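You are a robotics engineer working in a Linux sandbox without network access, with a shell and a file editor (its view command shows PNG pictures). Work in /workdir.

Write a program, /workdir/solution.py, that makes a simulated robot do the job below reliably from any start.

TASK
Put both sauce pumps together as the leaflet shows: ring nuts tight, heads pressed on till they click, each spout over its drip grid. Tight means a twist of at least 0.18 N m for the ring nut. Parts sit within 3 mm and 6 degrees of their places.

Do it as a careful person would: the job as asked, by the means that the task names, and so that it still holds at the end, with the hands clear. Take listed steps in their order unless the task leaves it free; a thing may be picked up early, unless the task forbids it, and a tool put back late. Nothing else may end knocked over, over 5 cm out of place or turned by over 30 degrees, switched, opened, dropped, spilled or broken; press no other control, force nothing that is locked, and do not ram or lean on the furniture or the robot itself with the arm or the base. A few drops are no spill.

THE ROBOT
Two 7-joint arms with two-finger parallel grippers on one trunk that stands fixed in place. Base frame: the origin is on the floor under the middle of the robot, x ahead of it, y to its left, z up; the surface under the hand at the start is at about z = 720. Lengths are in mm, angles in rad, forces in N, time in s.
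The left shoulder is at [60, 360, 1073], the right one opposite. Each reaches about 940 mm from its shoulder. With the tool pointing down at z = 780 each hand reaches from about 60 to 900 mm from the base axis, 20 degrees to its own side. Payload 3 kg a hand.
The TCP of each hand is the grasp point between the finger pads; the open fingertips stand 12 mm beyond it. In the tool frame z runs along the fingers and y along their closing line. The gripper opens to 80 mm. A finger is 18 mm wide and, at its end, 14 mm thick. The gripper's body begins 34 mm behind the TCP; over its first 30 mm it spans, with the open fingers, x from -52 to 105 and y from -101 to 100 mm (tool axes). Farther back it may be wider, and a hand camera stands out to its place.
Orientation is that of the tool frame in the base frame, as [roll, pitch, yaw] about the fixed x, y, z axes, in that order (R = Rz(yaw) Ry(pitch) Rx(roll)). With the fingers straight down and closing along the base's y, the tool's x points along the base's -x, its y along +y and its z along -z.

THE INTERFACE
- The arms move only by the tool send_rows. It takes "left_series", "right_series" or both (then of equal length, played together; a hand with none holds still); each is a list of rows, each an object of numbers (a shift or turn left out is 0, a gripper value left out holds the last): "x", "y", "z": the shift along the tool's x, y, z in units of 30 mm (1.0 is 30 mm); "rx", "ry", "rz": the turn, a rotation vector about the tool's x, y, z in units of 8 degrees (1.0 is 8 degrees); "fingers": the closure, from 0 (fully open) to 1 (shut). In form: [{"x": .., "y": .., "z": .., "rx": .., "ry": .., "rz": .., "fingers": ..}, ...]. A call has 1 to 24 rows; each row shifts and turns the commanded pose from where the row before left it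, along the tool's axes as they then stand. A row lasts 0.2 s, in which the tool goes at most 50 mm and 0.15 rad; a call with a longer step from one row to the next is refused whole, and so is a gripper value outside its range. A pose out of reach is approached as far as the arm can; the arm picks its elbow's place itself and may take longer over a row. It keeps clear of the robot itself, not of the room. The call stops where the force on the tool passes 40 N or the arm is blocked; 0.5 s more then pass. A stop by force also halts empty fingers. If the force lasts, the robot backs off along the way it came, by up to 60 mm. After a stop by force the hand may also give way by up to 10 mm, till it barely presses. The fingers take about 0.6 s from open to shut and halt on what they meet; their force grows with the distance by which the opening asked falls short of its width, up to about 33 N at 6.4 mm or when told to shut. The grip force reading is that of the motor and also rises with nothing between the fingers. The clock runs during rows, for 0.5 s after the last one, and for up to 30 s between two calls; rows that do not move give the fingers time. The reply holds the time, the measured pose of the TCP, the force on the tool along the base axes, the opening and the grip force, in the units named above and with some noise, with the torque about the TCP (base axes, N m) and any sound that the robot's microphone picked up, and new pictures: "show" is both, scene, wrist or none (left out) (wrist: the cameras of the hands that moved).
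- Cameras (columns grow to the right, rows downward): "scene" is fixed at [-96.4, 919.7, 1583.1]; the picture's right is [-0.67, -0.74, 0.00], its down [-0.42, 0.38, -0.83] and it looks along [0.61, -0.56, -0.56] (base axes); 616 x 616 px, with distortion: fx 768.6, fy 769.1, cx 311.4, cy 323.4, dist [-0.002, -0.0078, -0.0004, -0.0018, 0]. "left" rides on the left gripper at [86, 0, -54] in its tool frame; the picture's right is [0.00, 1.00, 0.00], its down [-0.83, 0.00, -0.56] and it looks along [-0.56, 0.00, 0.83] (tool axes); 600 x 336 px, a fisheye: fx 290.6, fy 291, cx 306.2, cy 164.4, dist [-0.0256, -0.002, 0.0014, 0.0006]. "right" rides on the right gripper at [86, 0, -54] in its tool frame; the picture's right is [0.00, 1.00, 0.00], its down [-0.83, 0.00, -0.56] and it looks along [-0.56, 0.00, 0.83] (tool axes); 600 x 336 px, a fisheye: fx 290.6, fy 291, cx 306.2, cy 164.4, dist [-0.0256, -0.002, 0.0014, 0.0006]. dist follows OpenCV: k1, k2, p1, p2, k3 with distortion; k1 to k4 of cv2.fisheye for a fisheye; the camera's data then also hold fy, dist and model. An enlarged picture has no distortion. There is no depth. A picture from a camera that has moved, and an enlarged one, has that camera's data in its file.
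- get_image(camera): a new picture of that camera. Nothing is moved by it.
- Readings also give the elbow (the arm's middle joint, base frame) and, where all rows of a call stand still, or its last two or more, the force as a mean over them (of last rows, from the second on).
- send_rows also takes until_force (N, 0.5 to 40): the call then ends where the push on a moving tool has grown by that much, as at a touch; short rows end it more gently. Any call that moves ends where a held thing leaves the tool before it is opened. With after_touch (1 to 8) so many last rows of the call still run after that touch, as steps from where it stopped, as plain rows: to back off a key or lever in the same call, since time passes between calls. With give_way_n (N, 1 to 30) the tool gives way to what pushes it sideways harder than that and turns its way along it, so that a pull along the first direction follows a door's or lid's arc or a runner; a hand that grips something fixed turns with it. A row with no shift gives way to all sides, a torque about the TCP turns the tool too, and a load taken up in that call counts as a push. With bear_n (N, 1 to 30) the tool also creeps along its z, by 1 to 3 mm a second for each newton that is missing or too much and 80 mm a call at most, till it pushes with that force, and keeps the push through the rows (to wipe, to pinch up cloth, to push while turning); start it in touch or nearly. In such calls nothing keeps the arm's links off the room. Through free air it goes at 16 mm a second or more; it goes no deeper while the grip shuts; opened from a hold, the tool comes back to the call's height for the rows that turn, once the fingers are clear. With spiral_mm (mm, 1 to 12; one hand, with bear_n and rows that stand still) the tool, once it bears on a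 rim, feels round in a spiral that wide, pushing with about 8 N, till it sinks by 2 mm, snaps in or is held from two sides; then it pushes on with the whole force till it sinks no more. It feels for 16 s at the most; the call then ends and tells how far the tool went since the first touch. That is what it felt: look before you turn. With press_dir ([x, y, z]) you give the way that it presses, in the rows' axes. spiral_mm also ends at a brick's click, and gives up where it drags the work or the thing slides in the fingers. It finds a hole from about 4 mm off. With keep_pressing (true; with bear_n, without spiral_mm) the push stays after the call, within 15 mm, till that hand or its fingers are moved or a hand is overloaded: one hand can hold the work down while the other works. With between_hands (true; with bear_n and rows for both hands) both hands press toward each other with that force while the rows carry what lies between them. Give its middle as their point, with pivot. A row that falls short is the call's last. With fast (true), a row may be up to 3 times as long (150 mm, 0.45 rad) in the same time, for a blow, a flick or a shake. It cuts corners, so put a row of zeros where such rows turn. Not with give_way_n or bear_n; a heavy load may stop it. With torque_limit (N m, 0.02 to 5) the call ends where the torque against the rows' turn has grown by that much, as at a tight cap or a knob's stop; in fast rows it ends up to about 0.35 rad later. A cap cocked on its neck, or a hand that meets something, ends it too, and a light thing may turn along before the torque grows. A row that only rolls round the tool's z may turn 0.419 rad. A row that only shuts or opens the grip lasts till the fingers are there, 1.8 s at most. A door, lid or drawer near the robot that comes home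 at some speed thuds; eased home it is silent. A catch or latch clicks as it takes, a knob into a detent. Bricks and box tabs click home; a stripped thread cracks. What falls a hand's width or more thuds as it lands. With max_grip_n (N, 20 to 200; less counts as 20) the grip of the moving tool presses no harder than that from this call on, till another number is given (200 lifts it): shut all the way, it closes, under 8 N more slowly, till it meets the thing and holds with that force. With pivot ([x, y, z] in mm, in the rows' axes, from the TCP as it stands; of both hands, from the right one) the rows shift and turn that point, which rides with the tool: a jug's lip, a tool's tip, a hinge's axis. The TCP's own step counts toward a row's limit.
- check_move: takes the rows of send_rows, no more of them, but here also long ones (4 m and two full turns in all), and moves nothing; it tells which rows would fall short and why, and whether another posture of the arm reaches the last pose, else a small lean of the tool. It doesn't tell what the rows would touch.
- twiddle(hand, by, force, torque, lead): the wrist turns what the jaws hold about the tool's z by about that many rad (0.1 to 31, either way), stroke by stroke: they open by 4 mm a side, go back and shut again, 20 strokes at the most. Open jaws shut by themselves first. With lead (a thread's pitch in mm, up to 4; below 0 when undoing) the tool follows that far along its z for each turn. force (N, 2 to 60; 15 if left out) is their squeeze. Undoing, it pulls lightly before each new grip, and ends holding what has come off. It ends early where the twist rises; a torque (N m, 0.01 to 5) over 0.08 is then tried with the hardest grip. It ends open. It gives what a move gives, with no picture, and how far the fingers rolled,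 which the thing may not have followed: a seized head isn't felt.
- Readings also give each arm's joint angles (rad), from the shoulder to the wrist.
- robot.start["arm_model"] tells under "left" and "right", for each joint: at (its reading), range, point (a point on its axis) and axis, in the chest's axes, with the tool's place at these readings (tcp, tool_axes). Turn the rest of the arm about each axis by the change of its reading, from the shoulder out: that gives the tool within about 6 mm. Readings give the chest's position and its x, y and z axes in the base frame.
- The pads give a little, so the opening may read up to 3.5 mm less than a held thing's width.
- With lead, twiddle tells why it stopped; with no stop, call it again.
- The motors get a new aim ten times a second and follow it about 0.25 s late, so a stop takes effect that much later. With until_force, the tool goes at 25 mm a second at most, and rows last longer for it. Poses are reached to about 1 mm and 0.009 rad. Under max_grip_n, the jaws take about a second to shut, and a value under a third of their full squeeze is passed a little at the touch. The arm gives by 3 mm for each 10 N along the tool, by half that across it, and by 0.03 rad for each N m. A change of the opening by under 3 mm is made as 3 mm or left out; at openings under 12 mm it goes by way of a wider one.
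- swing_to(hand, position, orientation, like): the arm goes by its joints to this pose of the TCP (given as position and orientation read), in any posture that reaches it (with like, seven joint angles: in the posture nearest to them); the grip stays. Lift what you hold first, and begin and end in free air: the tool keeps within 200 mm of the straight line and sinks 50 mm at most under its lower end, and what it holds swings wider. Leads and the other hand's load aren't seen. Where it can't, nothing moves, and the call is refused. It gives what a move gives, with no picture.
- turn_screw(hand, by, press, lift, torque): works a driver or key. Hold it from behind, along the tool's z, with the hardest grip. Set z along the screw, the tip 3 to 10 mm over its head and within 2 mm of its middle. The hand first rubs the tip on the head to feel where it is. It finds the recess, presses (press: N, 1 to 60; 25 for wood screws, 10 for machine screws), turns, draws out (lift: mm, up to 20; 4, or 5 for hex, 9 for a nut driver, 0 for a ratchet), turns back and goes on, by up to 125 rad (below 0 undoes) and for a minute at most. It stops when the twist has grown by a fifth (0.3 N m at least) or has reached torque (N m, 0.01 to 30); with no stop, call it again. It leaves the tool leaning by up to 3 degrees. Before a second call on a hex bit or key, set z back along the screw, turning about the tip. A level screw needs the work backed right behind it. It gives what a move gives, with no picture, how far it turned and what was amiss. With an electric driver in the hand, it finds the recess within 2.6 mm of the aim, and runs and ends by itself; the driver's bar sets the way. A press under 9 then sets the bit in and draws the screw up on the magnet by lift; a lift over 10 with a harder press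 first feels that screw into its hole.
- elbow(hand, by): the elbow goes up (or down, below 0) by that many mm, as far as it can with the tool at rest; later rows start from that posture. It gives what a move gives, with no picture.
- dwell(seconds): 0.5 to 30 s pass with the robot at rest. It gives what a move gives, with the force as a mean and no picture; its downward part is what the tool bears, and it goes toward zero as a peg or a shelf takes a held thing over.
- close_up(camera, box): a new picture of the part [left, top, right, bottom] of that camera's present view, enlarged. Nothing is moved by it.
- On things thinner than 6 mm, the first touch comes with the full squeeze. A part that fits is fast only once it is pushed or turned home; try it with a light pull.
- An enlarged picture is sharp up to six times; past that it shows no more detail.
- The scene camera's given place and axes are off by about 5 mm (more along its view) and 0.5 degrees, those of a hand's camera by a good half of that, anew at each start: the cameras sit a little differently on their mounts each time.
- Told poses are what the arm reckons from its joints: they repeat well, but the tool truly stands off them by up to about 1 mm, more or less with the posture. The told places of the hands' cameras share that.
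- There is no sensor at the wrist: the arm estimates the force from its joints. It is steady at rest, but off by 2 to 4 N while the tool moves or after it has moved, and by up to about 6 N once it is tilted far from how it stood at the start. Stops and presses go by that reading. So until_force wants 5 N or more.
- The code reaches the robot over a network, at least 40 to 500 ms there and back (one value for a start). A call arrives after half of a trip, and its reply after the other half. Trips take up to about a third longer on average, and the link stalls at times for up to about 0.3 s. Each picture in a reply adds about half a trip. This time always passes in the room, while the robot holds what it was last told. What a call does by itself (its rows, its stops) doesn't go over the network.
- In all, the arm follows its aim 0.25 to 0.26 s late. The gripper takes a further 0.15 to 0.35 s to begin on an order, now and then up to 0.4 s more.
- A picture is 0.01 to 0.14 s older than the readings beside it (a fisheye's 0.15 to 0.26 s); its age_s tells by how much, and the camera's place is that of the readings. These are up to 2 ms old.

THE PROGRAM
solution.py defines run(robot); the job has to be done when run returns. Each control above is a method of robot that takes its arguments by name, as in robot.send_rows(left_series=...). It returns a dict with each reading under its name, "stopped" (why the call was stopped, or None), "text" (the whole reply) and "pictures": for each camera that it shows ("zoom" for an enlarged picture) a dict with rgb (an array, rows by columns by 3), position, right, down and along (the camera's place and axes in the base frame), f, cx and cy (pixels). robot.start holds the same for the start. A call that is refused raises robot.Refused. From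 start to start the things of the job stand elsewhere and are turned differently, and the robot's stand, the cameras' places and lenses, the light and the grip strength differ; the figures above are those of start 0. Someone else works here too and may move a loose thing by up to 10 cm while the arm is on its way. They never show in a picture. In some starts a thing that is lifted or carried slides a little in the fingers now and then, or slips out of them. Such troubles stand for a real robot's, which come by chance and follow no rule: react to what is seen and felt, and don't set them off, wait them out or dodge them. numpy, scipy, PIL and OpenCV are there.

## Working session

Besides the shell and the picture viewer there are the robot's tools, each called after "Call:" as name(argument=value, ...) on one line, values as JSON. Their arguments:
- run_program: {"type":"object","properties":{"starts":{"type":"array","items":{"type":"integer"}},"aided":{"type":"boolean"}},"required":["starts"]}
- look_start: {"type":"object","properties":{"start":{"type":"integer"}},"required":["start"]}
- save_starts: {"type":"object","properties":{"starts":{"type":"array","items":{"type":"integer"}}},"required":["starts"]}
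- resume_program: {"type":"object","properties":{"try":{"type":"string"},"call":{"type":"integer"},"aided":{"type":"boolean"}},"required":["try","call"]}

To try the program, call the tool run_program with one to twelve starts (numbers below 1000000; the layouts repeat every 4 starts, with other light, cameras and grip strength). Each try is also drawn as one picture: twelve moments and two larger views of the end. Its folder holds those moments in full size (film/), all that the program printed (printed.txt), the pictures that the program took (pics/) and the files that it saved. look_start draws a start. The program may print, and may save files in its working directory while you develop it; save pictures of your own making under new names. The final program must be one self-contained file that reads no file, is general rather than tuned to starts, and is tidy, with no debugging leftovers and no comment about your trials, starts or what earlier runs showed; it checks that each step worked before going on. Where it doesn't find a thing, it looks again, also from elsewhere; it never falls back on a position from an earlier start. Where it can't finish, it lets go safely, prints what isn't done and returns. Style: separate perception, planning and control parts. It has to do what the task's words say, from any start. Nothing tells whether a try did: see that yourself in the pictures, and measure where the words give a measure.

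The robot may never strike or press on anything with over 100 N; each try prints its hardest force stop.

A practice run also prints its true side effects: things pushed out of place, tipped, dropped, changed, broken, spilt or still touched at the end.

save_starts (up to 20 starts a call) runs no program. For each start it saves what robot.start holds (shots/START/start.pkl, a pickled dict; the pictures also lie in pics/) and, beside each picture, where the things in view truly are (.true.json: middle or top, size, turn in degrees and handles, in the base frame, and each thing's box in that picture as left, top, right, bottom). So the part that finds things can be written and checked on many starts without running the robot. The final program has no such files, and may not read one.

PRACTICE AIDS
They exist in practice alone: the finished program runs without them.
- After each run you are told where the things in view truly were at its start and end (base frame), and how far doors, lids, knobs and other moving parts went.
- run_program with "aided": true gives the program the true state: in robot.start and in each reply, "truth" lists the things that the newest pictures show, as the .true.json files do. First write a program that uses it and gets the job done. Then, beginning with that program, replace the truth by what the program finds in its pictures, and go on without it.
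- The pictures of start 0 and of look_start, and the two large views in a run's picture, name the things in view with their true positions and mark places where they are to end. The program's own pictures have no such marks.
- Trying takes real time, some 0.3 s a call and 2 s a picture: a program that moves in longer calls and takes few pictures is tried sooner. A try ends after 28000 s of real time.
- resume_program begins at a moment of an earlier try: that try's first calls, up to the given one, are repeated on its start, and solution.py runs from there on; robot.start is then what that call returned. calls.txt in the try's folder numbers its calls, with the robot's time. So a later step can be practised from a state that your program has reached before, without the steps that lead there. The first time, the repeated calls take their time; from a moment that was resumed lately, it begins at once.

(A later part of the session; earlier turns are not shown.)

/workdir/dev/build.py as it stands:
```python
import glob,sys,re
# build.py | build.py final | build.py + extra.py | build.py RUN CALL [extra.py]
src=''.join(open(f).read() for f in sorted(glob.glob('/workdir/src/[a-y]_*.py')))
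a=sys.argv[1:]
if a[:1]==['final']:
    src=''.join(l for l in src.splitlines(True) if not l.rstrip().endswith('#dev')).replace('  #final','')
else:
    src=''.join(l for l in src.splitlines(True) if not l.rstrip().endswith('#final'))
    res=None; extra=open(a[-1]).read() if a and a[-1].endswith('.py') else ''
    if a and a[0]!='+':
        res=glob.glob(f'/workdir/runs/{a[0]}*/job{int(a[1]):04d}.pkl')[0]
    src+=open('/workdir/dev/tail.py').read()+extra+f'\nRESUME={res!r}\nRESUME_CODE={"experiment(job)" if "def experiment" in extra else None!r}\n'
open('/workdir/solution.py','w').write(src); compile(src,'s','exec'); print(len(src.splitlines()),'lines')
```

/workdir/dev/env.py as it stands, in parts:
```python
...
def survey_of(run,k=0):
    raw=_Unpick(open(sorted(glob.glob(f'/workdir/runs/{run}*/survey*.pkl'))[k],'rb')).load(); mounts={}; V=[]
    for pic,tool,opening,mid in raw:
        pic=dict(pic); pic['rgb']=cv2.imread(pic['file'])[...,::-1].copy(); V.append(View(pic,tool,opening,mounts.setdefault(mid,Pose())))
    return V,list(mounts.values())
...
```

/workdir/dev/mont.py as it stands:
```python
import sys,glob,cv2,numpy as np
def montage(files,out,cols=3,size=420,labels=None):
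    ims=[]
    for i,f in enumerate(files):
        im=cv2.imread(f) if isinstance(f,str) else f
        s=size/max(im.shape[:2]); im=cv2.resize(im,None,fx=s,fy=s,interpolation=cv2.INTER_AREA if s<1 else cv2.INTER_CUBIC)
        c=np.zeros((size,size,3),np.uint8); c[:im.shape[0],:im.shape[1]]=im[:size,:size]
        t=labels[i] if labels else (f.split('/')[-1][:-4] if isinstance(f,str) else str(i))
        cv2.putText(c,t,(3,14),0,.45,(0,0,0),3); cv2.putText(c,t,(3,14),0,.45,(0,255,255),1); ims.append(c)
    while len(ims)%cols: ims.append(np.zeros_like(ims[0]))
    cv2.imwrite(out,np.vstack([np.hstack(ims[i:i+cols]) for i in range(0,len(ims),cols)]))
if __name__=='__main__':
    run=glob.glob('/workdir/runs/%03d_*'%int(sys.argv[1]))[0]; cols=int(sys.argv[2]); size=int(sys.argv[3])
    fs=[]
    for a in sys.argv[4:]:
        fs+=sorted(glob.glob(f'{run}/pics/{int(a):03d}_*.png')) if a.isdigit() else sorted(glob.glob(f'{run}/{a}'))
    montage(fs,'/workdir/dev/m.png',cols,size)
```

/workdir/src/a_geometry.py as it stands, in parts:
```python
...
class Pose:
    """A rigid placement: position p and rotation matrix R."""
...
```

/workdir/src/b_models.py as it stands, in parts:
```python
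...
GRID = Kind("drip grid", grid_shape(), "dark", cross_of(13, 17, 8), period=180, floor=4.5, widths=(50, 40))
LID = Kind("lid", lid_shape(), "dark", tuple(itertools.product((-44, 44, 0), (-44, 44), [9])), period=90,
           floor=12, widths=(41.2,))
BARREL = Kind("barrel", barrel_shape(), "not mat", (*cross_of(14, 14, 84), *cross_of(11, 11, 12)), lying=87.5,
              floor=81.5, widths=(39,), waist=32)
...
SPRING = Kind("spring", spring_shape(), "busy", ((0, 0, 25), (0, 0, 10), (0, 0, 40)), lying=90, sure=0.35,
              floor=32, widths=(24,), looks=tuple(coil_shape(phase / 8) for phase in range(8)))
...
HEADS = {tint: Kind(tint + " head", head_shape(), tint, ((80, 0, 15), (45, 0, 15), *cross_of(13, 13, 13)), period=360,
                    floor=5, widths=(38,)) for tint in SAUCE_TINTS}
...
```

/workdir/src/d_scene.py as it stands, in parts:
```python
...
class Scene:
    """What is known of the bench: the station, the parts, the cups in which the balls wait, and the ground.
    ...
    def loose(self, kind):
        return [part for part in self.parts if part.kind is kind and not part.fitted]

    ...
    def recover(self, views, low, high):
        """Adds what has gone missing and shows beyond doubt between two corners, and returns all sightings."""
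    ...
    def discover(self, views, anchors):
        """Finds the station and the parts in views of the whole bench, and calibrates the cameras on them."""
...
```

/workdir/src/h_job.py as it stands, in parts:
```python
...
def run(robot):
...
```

Call:
run_program(starts=[53,55,56,57,58,59,60,61,62,63,64,66])

```text
start 53: the program ran to its end; ended at 1504 s after 916 calls; force stops 0; side effects: none; picture: runs/031_start53/film.png
truly, at the start (base frame, mm): sauce station middle [790.0, 208.0, 769.0], turned -94.0 degrees; drip grid middle [637.0, 274.0, 730.0], turned -101.0 degrees; pump lid middle [845.0, 405.0, 738.0], turned -87.0 degrees; pump barrel middle [945.0, 540.0, 766.0], turned -116.0 degrees; valve ball middle [586.0, 194.0, 738.0], turned -70.0 degrees; spring middle [789.0, -148.0, 748.0], turned -104.0 degrees; plunger middle [707.0, 564.0, 762.0], turned -64.0 degrees; portion collar middle [741.0, 28.0, 729.0], turned -104.0 degrees; drip grid middle [607.0, 67.0, 730.0], turned -87.0 degrees; pump lid middle [844.0, -31.0, 738.0], turned -72.0 degrees; pump barrel middle [868.0, -183.0, 769.0], turned -94.0 degrees; valve ball middle [602.0, 152.0, 738.0], turned -70.0 degrees; spring middle [703.0, -140.0, 748.0], turned -72.0 degrees; plunger middle [815.0, 535.0, 762.0], turned -101.0 degrees; portion collar middle [662.0, 57.0, 729.0], turned -104.0 degrees; ring nut middle [741.0, 411.0, 736.0], turned -81.0 degrees
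truly, at the end (base frame, mm): sauce station middle [790.0, 208.0, 769.0], turned -94.0 degrees; drip grid middle [728.0, 155.0, 738.0], turned -94.0 degrees; pump lid middle [823.0, 264.0, 823.0], turned -4.0 degrees; pump barrel middle [815.0, 149.0, 805.0], turned -121.0 degrees; valve ball middle [815.0, 149.0, 769.0], turned 170.0 degrees; spring middle [816.0, 148.0, 791.0], turned -51.0 degrees; plunger middle [822.0, 264.0, 856.0], turned -118.0 degrees; portion collar middle [815.0, 149.0, 861.0], turned -168.0 degrees; drip grid middle [735.0, 270.0, 738.0], turned -93.0 degrees; pump lid middle [815.0, 149.0, 823.0], turned -95.0 degrees; pump barrel middle [823.0, 264.0, 805.0], turned -46.0 degrees; valve ball middle [823.0, 264.0, 769.0], turned -82.0 degrees; spring middle [824.0, 264.0, 791.0], turned -65.0 degrees; plunger middle [815.0, 149.0, 856.0], turned 146.0 degrees; portion collar middle [822.0, 265.0, 861.0], turned -139.0 degrees; ring nut middle [823.0, 264.0, 842.0], turned 108.0 degrees
Both pumps are put together.

start 55: the program ran to its end; ended at 1436 s after 897 calls; force stops 0; side effects: none; picture: runs/031_start55/film.png
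truly, at the start (base frame, mm): sauce station middle [816.0, 198.0, 769.0], turned -96.0 degrees; drip grid middle [641.0, 326.0, 730.0], turned -64.0 degrees; pump lid middle [881.0, 426.0, 738.0], turned -99.0 degrees; pump barrel middle [886.0, 535.0, 769.0], turned -103.0 degrees; valve ball middle [632.0, 204.0, 738.0], turned -110.0 degrees; spring middle [796.0, -148.0, 748.0], turned -65.0 degrees; plunger middle [734.0, 559.0, 762.0], turned -104.0 degrees; portion collar middle [740.0, -3.0, 729.0], turned -105.0 degrees; drip grid middle [611.0, 75.0, 730.0], turned -83.0 degrees; pump lid middle [871.0, -20.0, 738.0], turned -102.0 degrees; pump barrel middle [858.0, -142.0, 769.0], turned -61.0 degrees; valve ball middle [617.0, 163.0, 738.0], turned -110.0 degrees; spring middle [751.0, -177.0, 748.0], turned -85.0 degrees; plunger middle [802.0, 573.0, 762.0], turned -89.0 degrees; portion collar middle [673.0, 108.0, 729.0], turned -89.0 degrees; ring nut middle [764.0, 422.0, 736.0], turned -58.0 degrees
truly, at the end (base frame, mm): sauce station middle [816.0, 198.0, 769.0], turned -96.0 degrees; drip grid middle [752.0, 147.0, 738.0], turned -96.0 degrees; pump lid middle [851.0, 253.0, 823.0], turned 174.0 degrees; valve ball middle [850.0, 253.0, 769.0], turned 126.0 degrees; spring middle [840.0, 136.0, 791.0], turned -63.0 degrees; plunger middle [850.0, 253.0, 856.0], turned -46.0 degrees; portion collar middle [839.0, 137.0, 861.0], turned -147.0 degrees; drip grid middle [765.0, 262.0, 738.0], turned -96.0 degrees; pump lid middle [839.0, 137.0, 823.0], turned 174.0 degrees; pump barrel middle [850.0, 253.0, 805.0], turned -29.0 degrees; valve ball middle [839.0, 137.0, 769.0], turned 56.0 degrees; spring middle [851.0, 253.0, 791.0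], turned -103.0 degrees; plunger middle [838.0, 137.0, 856.0], turned 35.0 degrees; portion collar middle [850.0, 253.0, 861.0], turned -94.0 degrees; ring nut middle [839.0, 137.0, 842.0], turned 146.0 degrees; pump head middle [813.0, 257.0, 895.0], turned -96.0 degrees
Both pumps are put together.

start 56: the program ran to its end; ended at 1187 s after 862 calls; force stops 0; side effects: none; picture: runs/031_start56/film.png
truly, at the start (base frame, mm): sauce station middle [767.0, 184.0, 769.0], turned -87.0 degrees; drip grid middle [618.0, 369.0, 730.0], turned -89.0 degrees; pump lid middle [864.0, 407.0, 738.0], turned -76.0 degrees; pump barrel middle [858.0, 547.0, 769.0], turned -106.0 degrees; valve ball middle [590.0, 227.0, 738.0], turned -100.0 degrees; spring middle [775.0, -67.0, 748.0], turned -104.0 degrees; plunger middle [733.0, 469.0, 762.0], turned -91.0 degrees; portion collar middle [755.0, 16.0, 729.0], turned -83.0 degrees; drip grid middle [617.0, 45.0, 730.0], turned -71.0 degrees; pump lid middle [866.0, -31.0, 738.0], turned -95.0 degrees; pump barrel middle [853.0, -172.0, 769.0], turned -101.0 degrees; valve ball middle [582.0, 184.0, 738.0], turned -100.0 degrees; spring middle [711.0, -128.0, 748.0], turned -108.0 degrees; plunger middle [796.0, 568.0, 762.0], turned -99.0 degrees; portion collar middle [715.0, 33.0, 729.0], turned -85.0 degrees; ring nut middle [714.0, 388.0, 736.0], turned -116.0 degrees
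truly, at the end (base frame, mm): sauce station middle [767.0, 184.0, 769.0], turned -87.0 degrees; drip grid middle [711.0, 123.0, 738.0], turned -87.0 degrees; pump lid middle [793.0, 244.0, 823.0], turned -88.0 degrees; valve ball middle [799.0, 127.0, 769.0], turned -1.0 degrees; spring middle [799.0, 128.0, 791.0], turned -112.0 degrees; plunger middle [793.0, 244.0, 856.0], turned 166.0 degrees; portion collar middle [792.0, 244.0, 861.0], turned -131.0 degrees; drip grid middle [706.0, 240.0, 738.0], turned -87.0 degrees; pump lid middle [799.0, 128.0, 823.0], turned -88.0 degrees; pump barrel middle [794.0, 243.0, 805.0], turned -41.0 degrees; valve ball middle [794.0, 243.0, 769.0], turned 32.0 degrees; spring middle [793.0, 244.0, 791.0], turned -150.0 degrees; plunger middle [799.0, 128.0, 855.0], turned -125.0 degrees; portion collar middle [799.0, 128.0, 861.0], turned -112.0 degrees; ring nut middle [793.0, 244.0, 842.0], turned 67.0 degrees; pump head middle [756.0, 243.0, 895.0], turned -89.0 degrees
spring of the yellow pump: the spring slipped out of the fingers
Both pumps are put together.

start 57: the program ran to its end; ended at 1272 s after 924 calls; force stops 0; side effects: none; picture: runs/031_start57/film.png
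truly, at the start (base frame, mm): sauce station middle [790.0, 208.0, 769.0], turned -94.0 degrees; drip grid middle [637.0, 274.0, 730.0], turned -101.0 degrees; pump lid middle [845.0, 405.0, 738.0], turned -87.0 degrees; pump barrel middle [945.0, 540.0, 766.0], turned -116.0 degrees; valve ball middle [586.0, 194.0, 738.0], turned -70.0 degrees; spring middle [789.0, -148.0, 748.0], turned -104.0 degrees; plunger middle [707.0, 564.0, 762.0], turned -64.0 degrees; portion collar middle [741.0, 28.0, 729.0], turned -104.0 degrees; drip grid middle [607.0, 67.0, 730.0], turned -87.0 degrees; pump lid middle [844.0, -31.0, 738.0], turned -72.0 degrees; pump barrel middle [868.0, -183.0, 769.0], turned -94.0 degrees; valve ball middle [602.0, 152.0, 738.0], turned -70.0 degrees; spring middle [703.0, -140.0, 748.0], turned -72.0 degrees; plunger middle [815.0, 535.0, 762.0], turned -101.0 degrees; portion collar middle [662.0, 57.0, 729.0], turned -104.0 degrees; ring nut middle [741.0, 411.0, 736.0], turned -81.0 degrees
truly, at the end (base frame, mm): sauce station middle [790.0, 208.0, 769.0], turned -94.0 degrees; drip grid middle [728.0, 155.0, 738.0], turned -93.0 degrees; pump lid middle [823.0, 264.0, 823.0], turned -4.0 degrees; pump barrel middle [815.0, 149.0, 805.0], turned -130.0 degrees; valve ball middle [815.0, 149.0, 769.0], turned -86.0 degrees; spring middle [816.0, 149.0, 791.0], turned -64.0 degrees; plunger middle [822.0, 264.0, 856.0], turned -82.0 degrees; portion collar middle [815.0, 149.0, 861.0], turned -169.0 degrees; drip grid middle [736.0, 270.0, 738.0], turned -94.0 degrees; pump lid middle [815.0, 149.0, 823.0], turned -94.0 degrees; pump barrel middle [823.0, 264.0, 805.0], turned -40.0 degrees; valve ball middle [823.0, 264.0,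 769.0], turned 1.0 degrees; spring middle [824.0, 263.0, 791.0], turned -45.0 degrees; plunger middle [815.0, 149.0, 856.0], turned 114.0 degrees; portion collar middle [822.0, 265.0, 861.0], turned -137.0 degrees; ring nut middle [823.0, 264.0, 842.0], turned 106.0 degrees
Both pumps are put together.

start 58: the program ran to its end; ended at 1567 s after 1112 calls; force stops 0; side effects: none; picture: runs/031_start58/film.png
truly, at the start (base frame, mm): sauce station middle [820.0, 188.0, 769.0], turned -104.0 degrees; drip grid middle [598.0, 346.0, 730.0], turned -91.0 degrees; pump lid middle [890.0, 416.0, 738.0], turned -94.0 degrees; pump barrel middle [875.0, 562.0, 769.0], turned -89.0 degrees; valve ball middle [588.0, 192.0, 738.0], turned -56.0 degrees; spring middle [779.0, -140.0, 748.0], turned -113.0 degrees; plunger middle [785.0, 425.0, 762.0], turned -121.0 degrees; portion collar middle [779.0, 5.0, 729.0], turned -111.0 degrees; drip grid middle [620.0, 86.0, 730.0], turned -89.0 degrees; pump lid middle [879.0, -42.0, 738.0], turned -94.0 degrees; pump barrel middle [888.0, -143.0, 769.0], turned -125.0 degrees; valve ball middle [613.0, 155.0, 738.0], turned -56.0 degrees; spring middle [779.0, -188.0, 748.0], turned -98.0 degrees; plunger middle [746.0, 534.0, 762.0], turned -57.0 degrees; portion collar middle [731.0, 16.0, 729.0], turned -74.0 degrees; ring nut middle [700.0, 368.0, 736.0], turned -88.0 degrees
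truly, at the end (base frame, mm): sauce station middle [820.0, 188.0, 769.0], turned -104.0 degrees; drip grid middle [749.0, 145.0, 738.0], turned -104.0 degrees; pump lid middle [862.0, 237.0, 823.0], turned -105.0 degrees; pump barrel middle [833.0, 124.0, 805.0], turned -103.0 degrees; valve ball middle [833.0, 124.0, 769.0], turned -69.0 degrees; spring middle [864.0, 237.0, 791.0], turned -142.0 degrees; plunger middle [862.0, 237.0, 856.0], turned -19.0 degrees; portion collar middle [779.0, 5.0, 729.0], turned -111.0 degrees; drip grid middle [779.0, 258.0, 738.0], turned -104.0 degrees; pump lid middle [833.0, 123.0, 823.0], turned 76.0 degrees; pump barrel middle [863.0, 237.0, 805.0], turned -92.0 degrees; valve ball middle [863.0, 237.0, 769.0], turned 108.0 degrees; spring middle [832.0, 123.0, 791.0], turned -44.0 degrees; plunger middle [832.0, 124.0, 855.0], turned -146.0 degrees; portion collar middle [862.0, 237.0, 861.0], turned -99.0 degrees; ring nut middle [643.0, 73.0, 736.0], turned -134.0 degrees
spring of the yellow pump: the spring slipped out of the fingers
ring nut of the red pump: the ring nut slipped out of the fingers
ring nut of the yellow pump: the ring nut does not go to its place
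ring nut of the yellow pump: the ring nut does not go to its place
ring nut of the yellow pump: the ring nut does not go to its place
ring nut of the yellow pump: the ring nut is not where it was
ring nut of the yellow pump: the ring nut does not go to its place
ring nut of the yellow pump: the ring nut does not go to its place
ring nut of the yellow pump: the ring nut does not go to its place
ring nut of the yellow pump: the ring nut does not go to its place
Not done: ring nut of the yellow pump, collar of the yellow pump, head of the yellow pump.

start 59: the program did not end by itself; ended at 245 s after 202 calls; force stops 0; side effects: none; picture: runs/031_start59/film.png
truly, at the start (base frame, mm): sauce station middle [816.0, 198.0, 769.0], turned -96.0 degrees; drip grid middle [641.0, 326.0, 730.0], turned -64.0 degrees; pump lid middle [881.0, 426.0, 738.0], turned -99.0 degrees; pump barrel middle [886.0, 535.0, 769.0], turned -103.0 degrees; valve ball middle [632.0, 204.0, 738.0], turned -110.0 degrees; spring middle [796.0, -148.0, 748.0], turned -65.0 degrees; plunger middle [734.0, 559.0, 762.0], turned -104.0 degrees; portion collar middle [740.0, -3.0, 729.0], turned -105.0 degrees; drip grid middle [611.0, 75.0, 730.0], turned -83.0 degrees; pump lid middle [871.0, -20.0, 738.0], turned -102.0 degrees; pump barrel middle [858.0, -142.0, 769.0], turned -61.0 degrees; valve ball middle [617.0, 163.0, 738.0], turned -110.0 degrees; spring middle [751.0, -177.0, 748.0], turned -85.0 degrees; plunger middle [802.0, 573.0, 762.0], turned -89.0 degrees; portion collar middle [673.0, 108.0, 729.0], turned -89.0 degrees; ring nut middle [764.0, 422.0, 736.0], turned -58.0 degrees
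truly, at the end (base frame, mm): sauce station middle [816.0, 198.0, 769.0], turned -96.0 degrees; drip grid middle [753.0, 147.0, 738.0], turned 85.0 degrees; pump lid middle [881.0, 426.0, 738.0], turned -99.0 degrees; pump barrel middle [886.0, 535.0, 769.0], turned -103.0 degrees; valve ball middle [632.0, 204.0, 738.0], turned -110.0 degrees; spring middle [796.0, -148.0, 748.0], turned -65.0 degrees; plunger middle [734.0, 559.0, 762.0], turned -104.0 degrees; portion collar middle [740.0, -3.0, 729.0], turned -105.0 degrees; drip grid middle [764.0, 261.0, 738.0], turned -94.0 degrees; pump lid middle [871.0, -20.0, 738.0], turned -102.0 degrees; pump barrel middle [858.0, -142.0, 769.0], turned -61.0 degrees; valve ball middle [617.0, 163.0, 738.0], turned -110.0 degrees; spring middle [751.0, -177.0, 748.0], turned -85.0 degrees; plunger middle [802.0, 573.0, 762.0], turned -89.0 degrees; portion collar middle [673.0, 108.0, 729.0], turned -89.0 degrees; ring nut middle [764.0, 422.0, 736.0], turned -58.0 degrees
drip grid of the yellow pump: the drip grid has slid too far in the fingers
drip grid of the yellow pump: the drip grid slipped out of the fingers
drip grid of the yellow pump: the drip grid slipped out of the fingers
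drip grid of the yellow pump: the drip grid slipped out of the fingers

start 60: the program ran to its end; ended at 1731 s after 1055 calls; force stops 0; side effects: none; picture: runs/031_start60/film.png
truly, at the start (base frame, mm): sauce station middle [767.0, 184.0, 769.0], turned -87.0 degrees; drip grid middle [618.0, 369.0, 730.0], turned -89.0 degrees; pump lid middle [864.0, 407.0, 738.0], turned -76.0 degrees; pump barrel middle [858.0, 547.0, 769.0], turned -106.0 degrees; valve ball middle [590.0, 227.0, 738.0], turned -100.0 degrees; spring middle [775.0, -67.0, 748.0], turned -104.0 degrees; plunger middle [733.0, 469.0, 762.0], turned -91.0 degrees; portion collar middle [755.0, 16.0, 729.0], turned -83.0 degrees; drip grid middle [617.0, 45.0, 730.0], turned -71.0 degrees; pump lid middle [866.0, -31.0, 738.0], turned -95.0 degrees; pump barrel middle [853.0, -172.0, 769.0], turned -101.0 degrees; valve ball middle [582.0, 184.0, 738.0], turned -100.0 degrees; spring middle [711.0, -128.0, 748.0], turned -108.0 degrees; plunger middle [796.0, 568.0, 762.0], turned -99.0 degrees; portion collar middle [715.0, 33.0, 729.0], turned -85.0 degrees; ring nut middle [714.0, 388.0, 736.0], turned -116.0 degrees
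truly, at the end (base frame, mm): sauce station middle [767.0, 184.0, 769.0], turned -87.0 degrees; drip grid middle [711.0, 123.0, 738.0], turned -87.0 degrees; pump lid middle [793.0, 243.0, 823.0], turned -88.0 degrees; pump barrel middle [799.0, 127.0, 805.0], turned -143.0 degrees; valve ball middle [799.0, 127.0, 769.0], turned -126.0 degrees; spring middle [793.0, 243.0, 791.0], turned -105.0 degrees; plunger middle [793.0, 243.0, 855.0], turned 113.0 degrees; portion collar middle [793.0, 243.0, 861.0], turned 27.0 degrees; drip grid middle [706.0, 238.0, 738.0], turned -87.0 degrees; pump lid middle [799.0, 127.0, 823.0], turned -88.0 degrees; pump barrel middle [793.0, 243.0, 805.0], turned -42.0 degrees; valve ball middle [793.0, 243.0, 769.0], turned -22.0 degrees; spring middle [800.0, 127.0, 791.0], turned 22.0 degrees; plunger middle [799.0, 127.0, 856.0], turned -61.0 degrees; portion collar middle [799.0, 127.0, 861.0], turned -171.0 degrees; ring nut middle [793.0, 243.0, 842.0], turned 71.0 degrees
lid of the yellow pump: the lid slipped out of the fingers
spring of the red pump: the spring slipped out of the fingers
spring of the red pump: the spring slipped out of the fingers
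spring of the red pump: the spring slipped out of the fingers
spring of the yellow pump: the fingers met something beside the spring
spring of the yellow pump: the ring nut is not where it was
collar of the red pump: the portion collar does not go to its place
Both pumps are put together.

start 61: the program ran to its end; ended at 1190 s after 748 calls; force stops 0; side effects: none; picture: runs/031_start61/film.png
truly, at the start (base frame, mm): sauce station middle [790.0, 208.0, 769.0], turned -94.0 degrees; drip grid middle [637.0, 274.0, 730.0], turned -101.0 degrees; pump lid middle [845.0, 405.0, 738.0], turned -87.0 degrees; pump barrel middle [945.0, 540.0, 766.0], turned -116.0 degrees; valve ball middle [586.0, 194.0, 738.0], turned -70.0 degrees; spring middle [789.0, -148.0, 748.0], turned -104.0 degrees; plunger middle [707.0, 564.0, 762.0], turned -64.0 degrees; portion collar middle [741.0, 28.0, 729.0], turned -104.0 degrees; drip grid middle [607.0, 67.0, 730.0], turned -87.0 degrees; pump lid middle [844.0, -31.0, 738.0], turned -72.0 degrees; pump barrel middle [868.0, -183.0, 769.0], turned -94.0 degrees; valve ball middle [602.0, 152.0, 738.0], turned -70.0 degrees; spring middle [703.0, -140.0, 748.0], turned -72.0 degrees; plunger middle [815.0, 535.0, 762.0], turned -101.0 degrees; portion collar middle [662.0, 57.0, 729.0], turned -104.0 degrees; ring nut middle [741.0, 411.0, 736.0], turned -81.0 degrees
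truly, at the end (base frame, mm): sauce station middle [790.0, 208.0, 769.0], turned -94.0 degrees; drip grid middle [729.0, 155.0, 738.0], turned -93.0 degrees; pump lid middle [823.0, 264.0, 823.0], turned -94.0 degrees; pump barrel middle [929.0, 480.0, 740.0], turned -169.0 degrees; valve ball middle [586.0, 194.0, 738.0], turned -69.0 degrees; spring middle [789.0, -148.0, 748.0], turned -104.0 degrees; plunger middle [822.0, 264.0, 856.0], turned -119.0 degrees; portion collar middle [741.0, 28.0, 729.0], turned -104.0 degrees; drip grid middle [735.0, 269.0, 738.0], turned -94.0 degrees; pump lid middle [815.0, 148.0, 823.0], turned -94.0 degrees; pump barrel middle [823.0, 264.0, 805.0], turned -40.0 degrees; valve ball middle [823.0, 264.0, 769.0], turned -81.0 degrees; spring middle [824.0, 264.0, 791.0], turned -68.0 degrees; plunger middle [815.0, 535.0, 762.0], turned -101.0 degrees; portion collar middle [822.0, 265.0, 861.0], turned -110.0 degrees; ring nut middle [823.0, 264.0, 842.0], turned 145.0 degrees
lid of the red pump: the lid slipped out of the fingers
lid of the red pump: the lid is not where it was
barrel of the yellow pump: the barrel slipped out of the fingers
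barrel of the yellow pump: there is no way to bring the barrel to its place
barrel of the yellow pump: there is no way to bring the barrel to its place
barrel of the yellow pump: there is no way to bring the barrel to its place
barrel of the yellow pump: there is no way to bring the barrel to its place
barrel of the yellow pump: no barrel is to be seen
barrel of the yellow pump: no barrel is to be seen
barrel of the yellow pump: no barrel is to be seen
Not done: barrel of the yellow pump, ball of the yellow pump, spring of the yellow pump, plunger of the yellow pump, ring nut of the yellow pump, collar of the yellow pump, head of the yellow pump.

start 62: the program ran to its end; ended at 1411 s after 1013 calls; force stops 0; side effects: none; picture: runs/031_start62/film.png
truly, at the start (base frame, mm): sauce station middle [820.0, 188.0, 769.0], turned -104.0 degrees; drip grid middle [598.0, 346.0, 730.0], turned -91.0 degrees; pump lid middle [890.0, 416.0, 738.0], turned -94.0 degrees; pump barrel middle [875.0, 562.0, 769.0], turned -89.0 degrees; valve ball middle [588.0, 192.0, 738.0], turned -56.0 degrees; spring middle [779.0, -140.0, 748.0], turned -113.0 degrees; plunger middle [785.0, 425.0, 762.0], turned -121.0 degrees; portion collar middle [779.0, 5.0, 729.0], turned -111.0 degrees; drip grid middle [620.0, 86.0, 730.0], turned -89.0 degrees; pump lid middle [879.0, -42.0, 738.0], turned -94.0 degrees; pump barrel middle [888.0, -143.0, 769.0], turned -125.0 degrees; valve ball middle [613.0, 155.0, 738.0], turned -56.0 degrees; spring middle [779.0, -188.0, 748.0], turned -98.0 degrees; plunger middle [746.0, 534.0, 762.0], turned -57.0 degrees; portion collar middle [731.0, 16.0, 729.0], turned -74.0 degrees; ring nut middle [700.0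, 368.0, 736.0], turned -88.0 degrees
truly, at the end (base frame, mm): sauce station middle [820.0, 188.0, 769.0], turned -104.0 degrees; drip grid middle [750.0, 147.0, 738.0], turned 75.0 degrees; pump lid middle [862.0, 237.0, 823.0], turned -105.0 degrees; pump barrel middle [834.0, 124.0, 805.0], turned -117.0 degrees; valve ball middle [834.0, 124.0, 769.0], turned -170.0 degrees; spring middle [862.0, 237.0, 791.0], turned -104.0 degrees; plunger middle [862.0, 237.0, 856.0], turned 57.0 degrees; portion collar middle [833.0, 124.0, 861.0], turned -134.0 degrees; drip grid middle [777.0, 259.0, 738.0], turned -105.0 degrees; pump lid middle [834.0, 124.0, 823.0], turned -105.0 degrees; pump barrel middle [862.0, 237.0, 805.0], turned -90.0 degrees; valve ball middle [862.0, 237.0, 769.0], turned -137.0 degrees; spring middle [835.0, 123.0, 791.0], turned -107.0 degrees; plunger middle [833.0, 124.0, 856.0], turned -42.0 degrees; portion collar middle [862.0, 237.0, 861.0], turned -110.0 degrees; ring nut middle [862.0, 237.0, 842.0], turned 125.0 degrees
drip grid of the yellow pump: the drip grid has slid too far in the fingers
drip grid of the yellow pump: the drip grid has slid too far in the fingers
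drip grid of the yellow pump: the drip grid has slid too far in the fingers
Both pumps are put together.

start 63: the program ran to its end; ended at 1682 s after 1043 calls; force stops 0; side effects: none; picture: runs/031_start63/film.png
truly, at the start (base frame, mm): sauce station middle [816.0, 198.0, 769.0], turned -96.0 degrees; drip grid middle [641.0, 326.0, 730.0], turned -64.0 degrees; pump lid middle [881.0, 426.0, 738.0], turned -99.0 degrees; pump barrel middle [886.0, 535.0, 769.0], turned -103.0 degrees; valve ball middle [632.0, 204.0, 738.0], turned -110.0 degrees; spring middle [796.0, -148.0, 748.0], turned -65.0 degrees; plunger middle [734.0, 559.0, 762.0], turned -104.0 degrees; portion collar middle [740.0, -3.0, 729.0], turned -105.0 degrees; drip grid middle [611.0, 75.0, 730.0], turned -83.0 degrees; pump lid middle [871.0, -20.0, 738.0], turned -102.0 degrees; pump barrel middle [858.0, -142.0, 769.0], turned -61.0 degrees; valve ball middle [617.0, 163.0, 738.0], turned -110.0 degrees; spring middle [751.0, -177.0, 748.0], turned -85.0 degrees; plunger middle [802.0, 573.0, 762.0], turned -89.0 degrees; portion collar middle [673.0, 108.0, 729.0], turned -89.0 degrees; ring nut middle [764.0, 422.0, 736.0], turned -58.0 degrees
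truly, at the end (base frame, mm): sauce station middle [816.0, 198.0, 769.0], turned -96.0 degrees; drip grid middle [753.0, 147.0, 738.0], turned 84.0 degrees; pump lid middle [850.0, 254.0, 823.0], turned 174.0 degrees; valve ball middle [850.0, 254.0, 769.0], turned -41.0 degrees; spring middle [841.0, 137.0, 792.0], turned -92.0 degrees; plunger middle [850.0, 253.0, 856.0], turned 169.0 degrees; portion collar middle [839.0, 137.0, 861.0], turned -155.0 degrees; drip grid middle [763.0, 261.0, 738.0], turned -96.0 degrees; pump lid middle [839.0, 137.0, 823.0], turned 174.0 degrees; pump barrel middle [850.0, 254.0, 805.0], turned -44.0 degrees; valve ball middle [840.0, 137.0, 769.0], turned -104.0 degrees; spring middle [851.0, 254.0, 791.0], turned -96.0 degrees; plunger middle [839.0, 137.0, 856.0], turned -140.0 degrees; portion collar middle [850.0, 253.0, 861.0], turned -104.0 degrees; ring nut middle [839.0, 137.0, 842.0], turned 135.0 degrees; pump head middle [813.0, 257.0, 895.0], turned -96.0 degrees
drip grid of the yellow pump: the drip grid is not where it was
drip grid of the yellow pump: the drip grid has slid too far in the fingers
spring of the red pump: the spring slipped out of the fingers
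head of the yellow pump: the yellow head slipped out of the fingers
head of the yellow pump: the yellow head is not seen at its place
Both pumps are put together.

start 64: the program ran to its end; ended at 1383 s after 902 calls; force stops 0; side effects: none; picture: runs/031_start64/film.png
truly, at the start (base frame, mm): sauce station middle [767.0, 184.0, 769.0], turned -87.0 degrees; drip grid middle [618.0, 369.0, 730.0], turned -89.0 degrees; pump lid middle [864.0, 407.0, 738.0], turned -76.0 degrees; pump barrel middle [858.0, 547.0, 769.0], turned -106.0 degrees; valve ball middle [590.0, 227.0, 738.0], turned -100.0 degrees; spring middle [775.0, -67.0, 748.0], turned -104.0 degrees; plunger middle [733.0, 469.0, 762.0], turned -91.0 degrees; portion collar middle [755.0, 16.0, 729.0], turned -83.0 degrees; drip grid middle [617.0, 45.0, 730.0], turned -71.0 degrees; pump lid middle [866.0, -31.0, 738.0], turned -95.0 degrees; pump barrel middle [853.0, -172.0, 769.0], turned -101.0 degrees; valve ball middle [582.0, 184.0, 738.0], turned -100.0 degrees; spring middle [711.0, -128.0, 748.0], turned -108.0 degrees; plunger middle [796.0, 568.0, 762.0], turned -99.0 degrees; portion collar middle [715.0, 33.0, 729.0], turned -85.0 degrees; ring nut middle [714.0, 388.0, 736.0], turned -116.0 degrees
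truly, at the end (base frame, mm): sauce station middle [767.0, 184.0, 769.0], turned -87.0 degrees; drip grid middle [711.0, 123.0, 738.0], turned -87.0 degrees; pump lid middle [793.0, 243.0, 823.0], turned -88.0 degrees; pump barrel middle [799.0, 128.0, 805.0], turned -140.0 degrees; valve ball middle [799.0, 128.0, 769.0], turned -70.0 degrees; spring middle [799.0, 128.0, 791.0], turned 175.0 degrees; plunger middle [793.0, 243.0, 856.0], turned 90.0 degrees; portion collar middle [793.0, 243.0, 861.0], turned -123.0 degrees; drip grid middle [706.0, 239.0, 738.0], turned -87.0 degrees; pump lid middle [799.0, 128.0, 823.0], turned -88.0 degrees; pump barrel middle [793.0, 243.0, 805.0], turned -48.0 degrees; valve ball middle [793.0, 243.0, 769.0], turned -98.0 degrees; spring middle [793.0, 243.0, 791.0], turned -93.0 degrees; plunger middle [799.0, 128.0, 856.0], turned -142.0 degrees; portion collar middle [799.0, 128.0, 861.0], turned -54.0 degrees; ring nut middle [793.0, 243.0, 842.0], turned -3.0 degrees
collar of the yellow pump: the portion collar is not where it was
Both pumps are put together.

start 66: the program ran to its end; ended at 1388 s after 977 calls; force stops 0; side effects: none; picture: runs/031_start66/film.png
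truly, at the start (base frame, mm): sauce station middle [820.0, 188.0, 769.0], turned -104.0 degrees; drip grid middle [598.0, 346.0, 730.0], turned -91.0 degrees; pump lid middle [890.0, 416.0, 738.0], turned -94.0 degrees; pump barrel middle [875.0, 562.0, 769.0], turned -89.0 degrees; valve ball middle [588.0, 192.0, 738.0], turned -56.0 degrees; spring middle [779.0, -140.0, 748.0], turned -113.0 degrees; plunger middle [785.0, 425.0, 762.0], turned -121.0 degrees; portion collar middle [779.0, 5.0, 729.0], turned -111.0 degrees; drip grid middle [620.0, 86.0, 730.0], turned -89.0 degrees; pump lid middle [879.0, -42.0, 738.0], turned -94.0 degrees; pump barrel middle [888.0, -143.0, 769.0], turned -125.0 degrees; valve ball middle [613.0, 155.0, 738.0], turned -56.0 degrees; spring middle [779.0, -188.0, 748.0], turned -98.0 degrees; plunger middle [746.0, 534.0, 762.0], turned -57.0 degrees; portion collar middle [731.0, 16.0, 729.0], turned -74.0 degrees; ring nut middle [700.0, 368.0, 736.0], turned -88.0 degrees
truly, at the end (base frame, mm): sauce station middle [820.0, 187.0, 769.0], turned -104.0 degrees; drip grid middle [748.0, 145.0, 738.0], turned -104.0 degrees; pump lid middle [862.0, 236.0, 823.0], turned -105.0 degrees; valve ball middle [834.0, 125.0, 769.0], turned -38.0 degrees; spring middle [863.0, 237.0, 791.0], turned -81.0 degrees; plunger middle [862.0, 236.0, 856.0], turned -97.0 degrees; portion collar middle [833.0, 125.0, 861.0], turned -134.0 degrees; drip grid middle [778.0, 258.0, 738.0], turned -103.0 degrees; pump lid middle [833.0, 124.0, 823.0], turned 165.0 degrees; pump barrel middle [863.0, 236.0, 805.0], turned -81.0 degrees; valve ball middle [863.0, 236.0, 769.0], turned 95.0 degrees; spring middle [835.0, 124.0, 791.0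], turned -71.0 degrees; plunger middle [833.0, 125.0, 856.0], turned -178.0 degrees; portion collar middle [862.0, 236.0, 861.0], turned -108.0 degrees; ring nut middle [862.0, 236.0, 842.0], turned 38.0 degrees; pump head middle [826.0, 245.0, 895.0], turned -104.0 degrees
spring of the red pump: the spring does not go to its place
Both pumps are put together.
```

```bash
cd /workdir; ls runs/031_start59; cat runs/031_start59/printed.txt; tail -8 runs/031_start59/calls.txt; ls runs/031_start59/pics | tail -4; dmesg 2>/dev/null | tail -5; free -m
```

```text
calls.txt
film
film.png
pics
printed.txt
solution.py
drip grid of the yellow pump: the drip grid has slid too far in the fingers
drip grid of the yellow pump: the drip grid slipped out of the fingers
drip grid of the yellow pump: the drip grid slipped out of the fingers
drip grid of the yellow pump: the drip grid slipped out of the fingers
195 236.9 s send_rows
196 239.1 s send_rows
197 240.3 s send_rows
198 241.2 s send_rows
199 243.4 s send_rows
200 244.2 s send_rows
201 245.0 s send_rows
202 245.2 s close_up
223_zoom.json
223_zoom.png
231_zoom.json
231_zoom.png
               total        used        free      shared  buff/cache   available
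Mem:            3984         315        3712          13         161        3669
Swap:              0           0           0
```

```bash
cd /workdir; ls -la --time-style=full-iso runs/031_start59/pics | tail -3; ls -la --time-style=full-iso runs/031_start5[89]/calls.txt runs/031_start6[0-3]/calls.txt; ls -la --time-style=full-iso runs/031_start59/pics | sed -n 4,5p; python3 dev/build.py
```

```text
-rw-r--r-- 1 agent agent 484559 1970-01-01 00:00:00.000000000 +0000 223_zoom.png
-rw-r--r-- 1 agent agent    199 1970-01-01 00:00:00.000000000 +0000 231_zoom.json
-rw-r--r-- 1 agent agent 561292 1970-01-01 00:00:00.000000000 +0000 231_zoom.png
-rw-r--r-- 1 agent agent 24513 1970-01-01 00:00:00.000000000 +0000 runs/031_start58/calls.txt
-rw-r--r-- 1 agent agent  4195 1970-01-01 00:00:00.000000000 +0000 runs/031_start59/calls.txt
-rw-r--r-- 1 agent agent 23301 1970-01-01 00:00:00.000000000 +0000 runs/031_start60/calls.txt
-rw-r--r-- 1 agent agent 16203 1970-01-01 00:00:00.000000000 +0000 runs/031_start61/calls.txt
-rw-r--r-- 1 agent agent 22205 1970-01-01 00:00:00.000000000 +0000 runs/031_start62/calls.txt
-rw-r--r-- 1 agent agent 23002 1970-01-01 00:00:00.000000000 +0000 runs/031_start63/calls.txt
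-rw-r--r-- 1 agent agent    269 1970-01-01 00:00:00.000000000 +0000 000_left.json
-rw-r--r-- 1 agent agent 330324 1970-01-01 00:00:00.000000000 +0000 000_left.png
2407 lines
```

Call:
run_program(starts=[58,59,61])

```text
start 58: the program ran to its end; ended at 1311 s after 946 calls; force stops 0; side effects: none; picture: runs/032_start58/film.png
truly, at the start (base frame, mm): sauce station middle [820.0, 188.0, 769.0], turned -104.0 degrees; drip grid middle [598.0, 346.0, 730.0], turned -91.0 degrees; pump lid middle [890.0, 416.0, 738.0], turned -94.0 degrees; pump barrel middle [875.0, 562.0, 769.0], turned -89.0 degrees; valve ball middle [588.0, 192.0, 738.0], turned -56.0 degrees; spring middle [779.0, -140.0, 748.0], turned -113.0 degrees; plunger middle [785.0, 425.0, 762.0], turned -121.0 degrees; portion collar middle [779.0, 5.0, 729.0], turned -111.0 degrees; drip grid middle [620.0, 86.0, 730.0], turned -89.0 degrees; pump lid middle [879.0, -42.0, 738.0], turned -94.0 degrees; pump barrel middle [888.0, -143.0, 769.0], turned -125.0 degrees; valve ball middle [613.0, 155.0, 738.0], turned -56.0 degrees; spring middle [779.0, -188.0, 748.0], turned -98.0 degrees; plunger middle [746.0, 534.0, 762.0], turned -57.0 degrees; portion collar middle [731.0, 16.0, 729.0], turned -74.0 degrees; ring nut middle [700.0, 368.0, 736.0], turned -88.0 degrees
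truly, at the end (base frame, mm): sauce station middle [820.0, 187.0, 769.0], turned -104.0 degrees; drip grid middle [749.0, 146.0, 738.0], turned -105.0 degrees; pump lid middle [862.0, 236.0, 823.0], turned -105.0 degrees; valve ball middle [834.0, 124.0, 769.0], turned -33.0 degrees; spring middle [834.0, 124.0, 791.0], turned -111.0 degrees; plunger middle [862.0, 237.0, 855.0], turned -74.0 degrees; portion collar middle [833.0, 124.0, 861.0], turned -134.0 degrees; drip grid middle [778.0, 258.0, 738.0], turned -104.0 degrees; pump lid middle [833.0, 124.0, 823.0], turned 75.0 degrees; pump barrel middle [862.0, 237.0, 805.0], turned -73.0 degrees; valve ball middle [862.0, 237.0, 769.0], turned 36.0 degrees; spring middle [863.0, 237.0, 791.0], turned -118.0 degrees; plunger middle [833.0, 124.0, 856.0], turned -72.0 degrees; portion collar middle [862.0, 237.0, 861.0], turned -99.0 degrees; ring nut middle [862.0, 236.0, 842.0], turned 48.0 degrees; pump head middle [827.0, 245.0, 895.0], turned -104.0 degrees
lid of the yellow pump: the barrel slipped out of the fingers
Both pumps are put together.

start 59: the program ran to its end; ended at 1325 s after 969 calls; force stops 0; side effects: none; picture: runs/032_start59/film.png
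truly, at the start (base frame, mm): sauce station middle [816.0, 198.0, 769.0], turned -96.0 degrees; drip grid middle [641.0, 326.0, 730.0], turned -64.0 degrees; pump lid middle [881.0, 426.0, 738.0], turned -99.0 degrees; pump barrel middle [886.0, 535.0, 769.0], turned -103.0 degrees; valve ball middle [632.0, 204.0, 738.0], turned -110.0 degrees; spring middle [796.0, -148.0, 748.0], turned -65.0 degrees; plunger middle [734.0, 559.0, 762.0], turned -104.0 degrees; portion collar middle [740.0, -3.0, 729.0], turned -105.0 degrees; drip grid middle [611.0, 75.0, 730.0], turned -83.0 degrees; pump lid middle [871.0, -20.0, 738.0], turned -102.0 degrees; pump barrel middle [858.0, -142.0, 769.0], turned -61.0 degrees; valve ball middle [617.0, 163.0, 738.0], turned -110.0 degrees; spring middle [751.0, -177.0, 748.0], turned -85.0 degrees; plunger middle [802.0, 573.0, 762.0], turned -89.0 degrees; portion collar middle [673.0, 108.0, 729.0], turned -89.0 degrees; ring nut middle [764.0, 422.0, 736.0], turned -58.0 degrees
truly, at the end (base frame, mm): sauce station middle [816.0, 198.0, 769.0], turned -96.0 degrees; drip grid middle [753.0, 146.0, 738.0], turned -95.0 degrees; pump lid middle [851.0, 254.0, 823.0], turned 174.0 degrees; pump barrel middle [839.0, 138.0, 805.0], turned -117.0 degrees; valve ball middle [850.0, 254.0, 769.0], turned -94.0 degrees; spring middle [840.0, 137.0, 791.0], turned -55.0 degrees; plunger middle [850.0, 254.0, 856.0], turned -141.0 degrees; portion collar middle [839.0, 137.0, 861.0], turned -81.0 degrees; drip grid middle [763.0, 261.0, 738.0], turned -95.0 degrees; pump lid middle [840.0, 137.0, 823.0], turned 174.0 degrees; pump barrel middle [850.0, 254.0, 805.0], turned -22.0 degrees; valve ball middle [839.0, 138.0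, 769.0], turned -49.0 degrees; spring middle [851.0, 253.0, 791.0], turned -60.0 degrees; plunger middle [839.0, 137.0, 856.0], turned 128.0 degrees; portion collar middle [850.0, 253.0, 861.0], turned -96.0 degrees; ring nut middle [840.0, 137.0, 842.0], turned 50.0 degrees
collar of the yellow pump: the portion collar does not go to its place
head of the yellow pump: the left fingers shut to 33 mm on a part of 38 mm
Both pumps are put together.

start 61: the program ran to its end; ended at 1538 s after 1101 calls; force stops 0; side effects: none; picture: runs/032_start61/film.png
truly, at the start (base frame, mm): sauce station middle [790.0, 208.0, 769.0], turned -94.0 degrees; drip grid middle [637.0, 274.0, 730.0], turned -101.0 degrees; pump lid middle [845.0, 405.0, 738.0], turned -87.0 degrees; pump barrel middle [945.0, 540.0, 766.0], turned -116.0 degrees; valve ball middle [586.0, 194.0, 738.0], turned -70.0 degrees; spring middle [789.0, -148.0, 748.0], turned -104.0 degrees; plunger middle [707.0, 564.0, 762.0], turned -64.0 degrees; portion collar middle [741.0, 28.0, 729.0], turned -104.0 degrees; drip grid middle [607.0, 67.0, 730.0], turned -87.0 degrees; pump lid middle [844.0, -31.0, 738.0], turned -72.0 degrees; pump barrel middle [868.0, -183.0, 769.0], turned -94.0 degrees; valve ball middle [602.0, 152.0, 738.0], turned -70.0 degrees; spring middle [703.0, -140.0, 748.0], turned -72.0 degrees; plunger middle [815.0, 535.0, 762.0], turned -101.0 degrees; portion collar middle [662.0, 57.0, 729.0], turned -104.0 degrees; ring nut middle [741.0, 411.0, 736.0], turned -81.0 degrees
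truly, at the end (base frame, mm): sauce station middle [790.0, 208.0, 769.0], turned -94.0 degrees; drip grid middle [728.0, 154.0, 738.0], turned -93.0 degrees; pump lid middle [823.0, 264.0, 823.0], turned -4.0 degrees; pump barrel middle [816.0, 148.0, 805.0], turned -110.0 degrees; valve ball middle [816.0, 148.0, 769.0], turned 17.0 degrees; spring middle [817.0, 148.0, 791.0], turned -3.0 degrees; plunger middle [822.0, 264.0, 856.0], turned -128.0 degrees; portion collar middle [822.0, 264.0, 861.0], turned -160.0 degrees; drip grid middle [735.0, 270.0, 738.0], turned -92.0 degrees; pump lid middle [816.0, 148.0, 823.0], turned -4.0 degrees; pump barrel middle [823.0, 264.0, 805.0], turned -38.0 degrees; valve ball middle [823.0, 264.0, 769.0], turned 35.0 degrees; spring middle [824.0, 264.0, 791.0], turned -68.0 degrees; plunger middle [815.0, 149.0, 856.0], turned 65.0 degrees; portion collar middle [816.0, 148.0, 861.0], turned 122.0 degrees; ring nut middle [823.0, 264.0, 842.0], turned 107.0 degrees
lid of the yellow pump: the lid is not where it was
plunger of the yellow pump: the yellow plunger slipped out of the fingers
plunger of the yellow pump: the yellow plunger slipped out of the fingers
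ring nut of the yellow pump: the ring nut slipped out of the fingers
collar of the red pump: the portion collar is not where it was
collar of the yellow pump: the portion collar does not go to its place
Both pumps are put together.
```

```bash
cd /workdir/dev; cat t7.py; cat > t47.py <<'EOF'
from env import *
import resource,tracemalloc
def rss(): return resource.getrusage(resource.RUSAGE_SELF).ru_maxrss/1024
print('base',rss())
V,M=survey_of('032_start59'); print('views',len(V),rss())
sc=Scene(); t=time.time(); sc.discover(V,[(m,Pose()) for m in M]); print('discover',rss(),time.time()-t)
for kind in (LID,GRID,BARREL,SPRING,HEADS['red']):
    p=sc.loose(kind)[0]; sc.parts.remove(p); t=time.time()
    low,high=sc.area; sc.recover(V,low-[0,100],high+[40,100]); print('recover',kind.name,rss(),time.time()-t)
EOF
python3 t47.py; /usr/bin/env python3 - <<'EOF'
import subprocess,resource
subprocess.run('python3 t7.py 3 | tail -12',shell=True); print('planner peak MB',resource.getrusage(resource.RUSAGE_CHILDREN).ru_maxrss/1024)
EOF
```

```text
from env import *
class H:
    def __init__(s,st,side): s.arm=Arm(st,side); s.side=side
for L in [int(a) for a in sys.argv[1:]]:
    sc=layout(L); st=pickle.load(open(f'/workdir/shots/{L}/start.pkl','rb')); hands=[H(st,'right'),H(st,'left')]
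    pumps=[Pump(sc.station,1,'red'),Pump(sc.station,-1,'yellow')]
    for step in LEAFLET:
        for pump in pumps:
            kind=step.kinds[pump.tint]; guide=pump.parts[step.guide]; goal=pump.pose(step,step.stop,guide)
            for n in range(4):
                t=time.time()
                route=min([plan_move(hands,sc,p,Goal(goal,[guide] if step.guide=='plunger' else [])) for p in sc.loose(kind)],key=route_cost)
                T=route[0]; fin=len(route)==1
                a,b=T.part.pose@T.grasp,T.goal@T.grasp
                tilt=np.degrees(np.arcsin(-T.grasp.R[2,0]))
                if not(fin and T.cost<2 and n==0) or kind is NUT: print(L,T.part.kind.name[-6:],T.hand.side[0],'c%.1f/%.1f'%(T.cost,route_cost(route)),'tilt %.0f off %.0f'%(tilt,np.linalg.norm(T.grasp.p[:2])),'yaw %.0f %.0f'%(wrap(a.yaw+180),wrap(b.yaw+180)),'slack %.0f %.0f'%tuple(T.hand.arm.slack(q.p,q.R) for q in (a,b)),'' if fin else 'SPOT %s'%T.goal.p[:2].round(),'%.1fs'%(time.time()-t))
                T.part.pose=T.goal
                if fin: break
            p=T.part; p.pose=pump.pose(step,step.rest,guide); p.seat=pump.seat(step,step.rest); pump.parts[step.name]=p
base 82.28515625
views 9 172.7265625
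discover 341.46875 15.046313285827637
recover lid 348.2109375 5.783158779144287
recover drip grid 348.2109375 5.8150177001953125
recover barrel 348.2109375 40.62170743942261
recover spring 348.2109375 24.664408922195435
recover red head 348.2109375 1.5236330032348633
3 lid l c5.7/5.7 tilt 20 off 0 yaw 41 -46 slack 17 56  5.2s
3 barrel r c1.4/22.6 tilt 20 off 0 yaw 20 50 slack 38 42 SPOT [600. 264.] 3.7s
3 lid r c11.7/17.1 tilt -40 off 7 yaw -162 135 slack 10 117 SPOT [600.  44.] 6.2s
3 lid l c1.5/1.5 tilt 15 off 0 yaw -15 -36 slack 209 41  0.5s
3 barrel l c2.6/2.6 tilt 20 off 4 yaw 20 -6 slack 23 62  0.3s
3 spring l c5.1/5.1 tilt 40 off 4 yaw -30 -6 slack 16 116  3.7s
3 spring r c0.7/5.9 tilt 5 off 0 yaw 20 30 slack 48 147 SPOT [612.  16.] 2.9s
3 spring l c1.2/1.2 tilt 15 off 0 yaw -30 -16 slack 192 46  0.5s
3 ng nut l c3.8/3.8 tilt 5 off 4 yaw -20 24 slack 82 26  1.1s
3 ng nut l c4.3/4.3 tilt 10 off 0 yaw -10 24 slack 116 22  0.4s
3 d head l c2.0/2.0 tilt 15 off 0 yaw 43 -46 slack 114 48  0.9s
3 w head l c2.1/2.1 tilt 20 off 0 yaw -79 14 slack 179 52  0.8s
planner peak MB 420.6015625
```

```bash
cd /workdir; cat > dev/mp.py <<'EOF'
import sys,glob,os,cv2,numpy as np
run,size,cols=sys.argv[1],int(sys.argv[2]),int(sys.argv[3])
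F=sorted(glob.glob(f'/workdir/runs/{run}/pics/*_zoom.png'),key=lambda f:int(os.path.basename(f).split('_')[0]))
idx=eval(sys.argv[4]); ims=[]
for i in idx:
    im=cv2.resize((255*(cv2.imread(F[i])/255)**0.7).astype(np.uint8),(size,size),interpolation=cv2.INTER_AREA); cv2.putText(im,f'{i%len(F)}:'+os.path.basename(F[i])[:-9],(3,14),0,0.45,(0,255,255)); ims.append(im)
while len(ims)%cols: ims.append(ims[0]*0)
cv2.imwrite('/workdir/dev/m.png',np.vstack([np.hstack(ims[i:i+cols]) for i in range(0,len(ims),cols)]))
EOF
python3 dev/mp.py 031_start58 330 4 "range(-8,0)"
```

```text
(no output)
```

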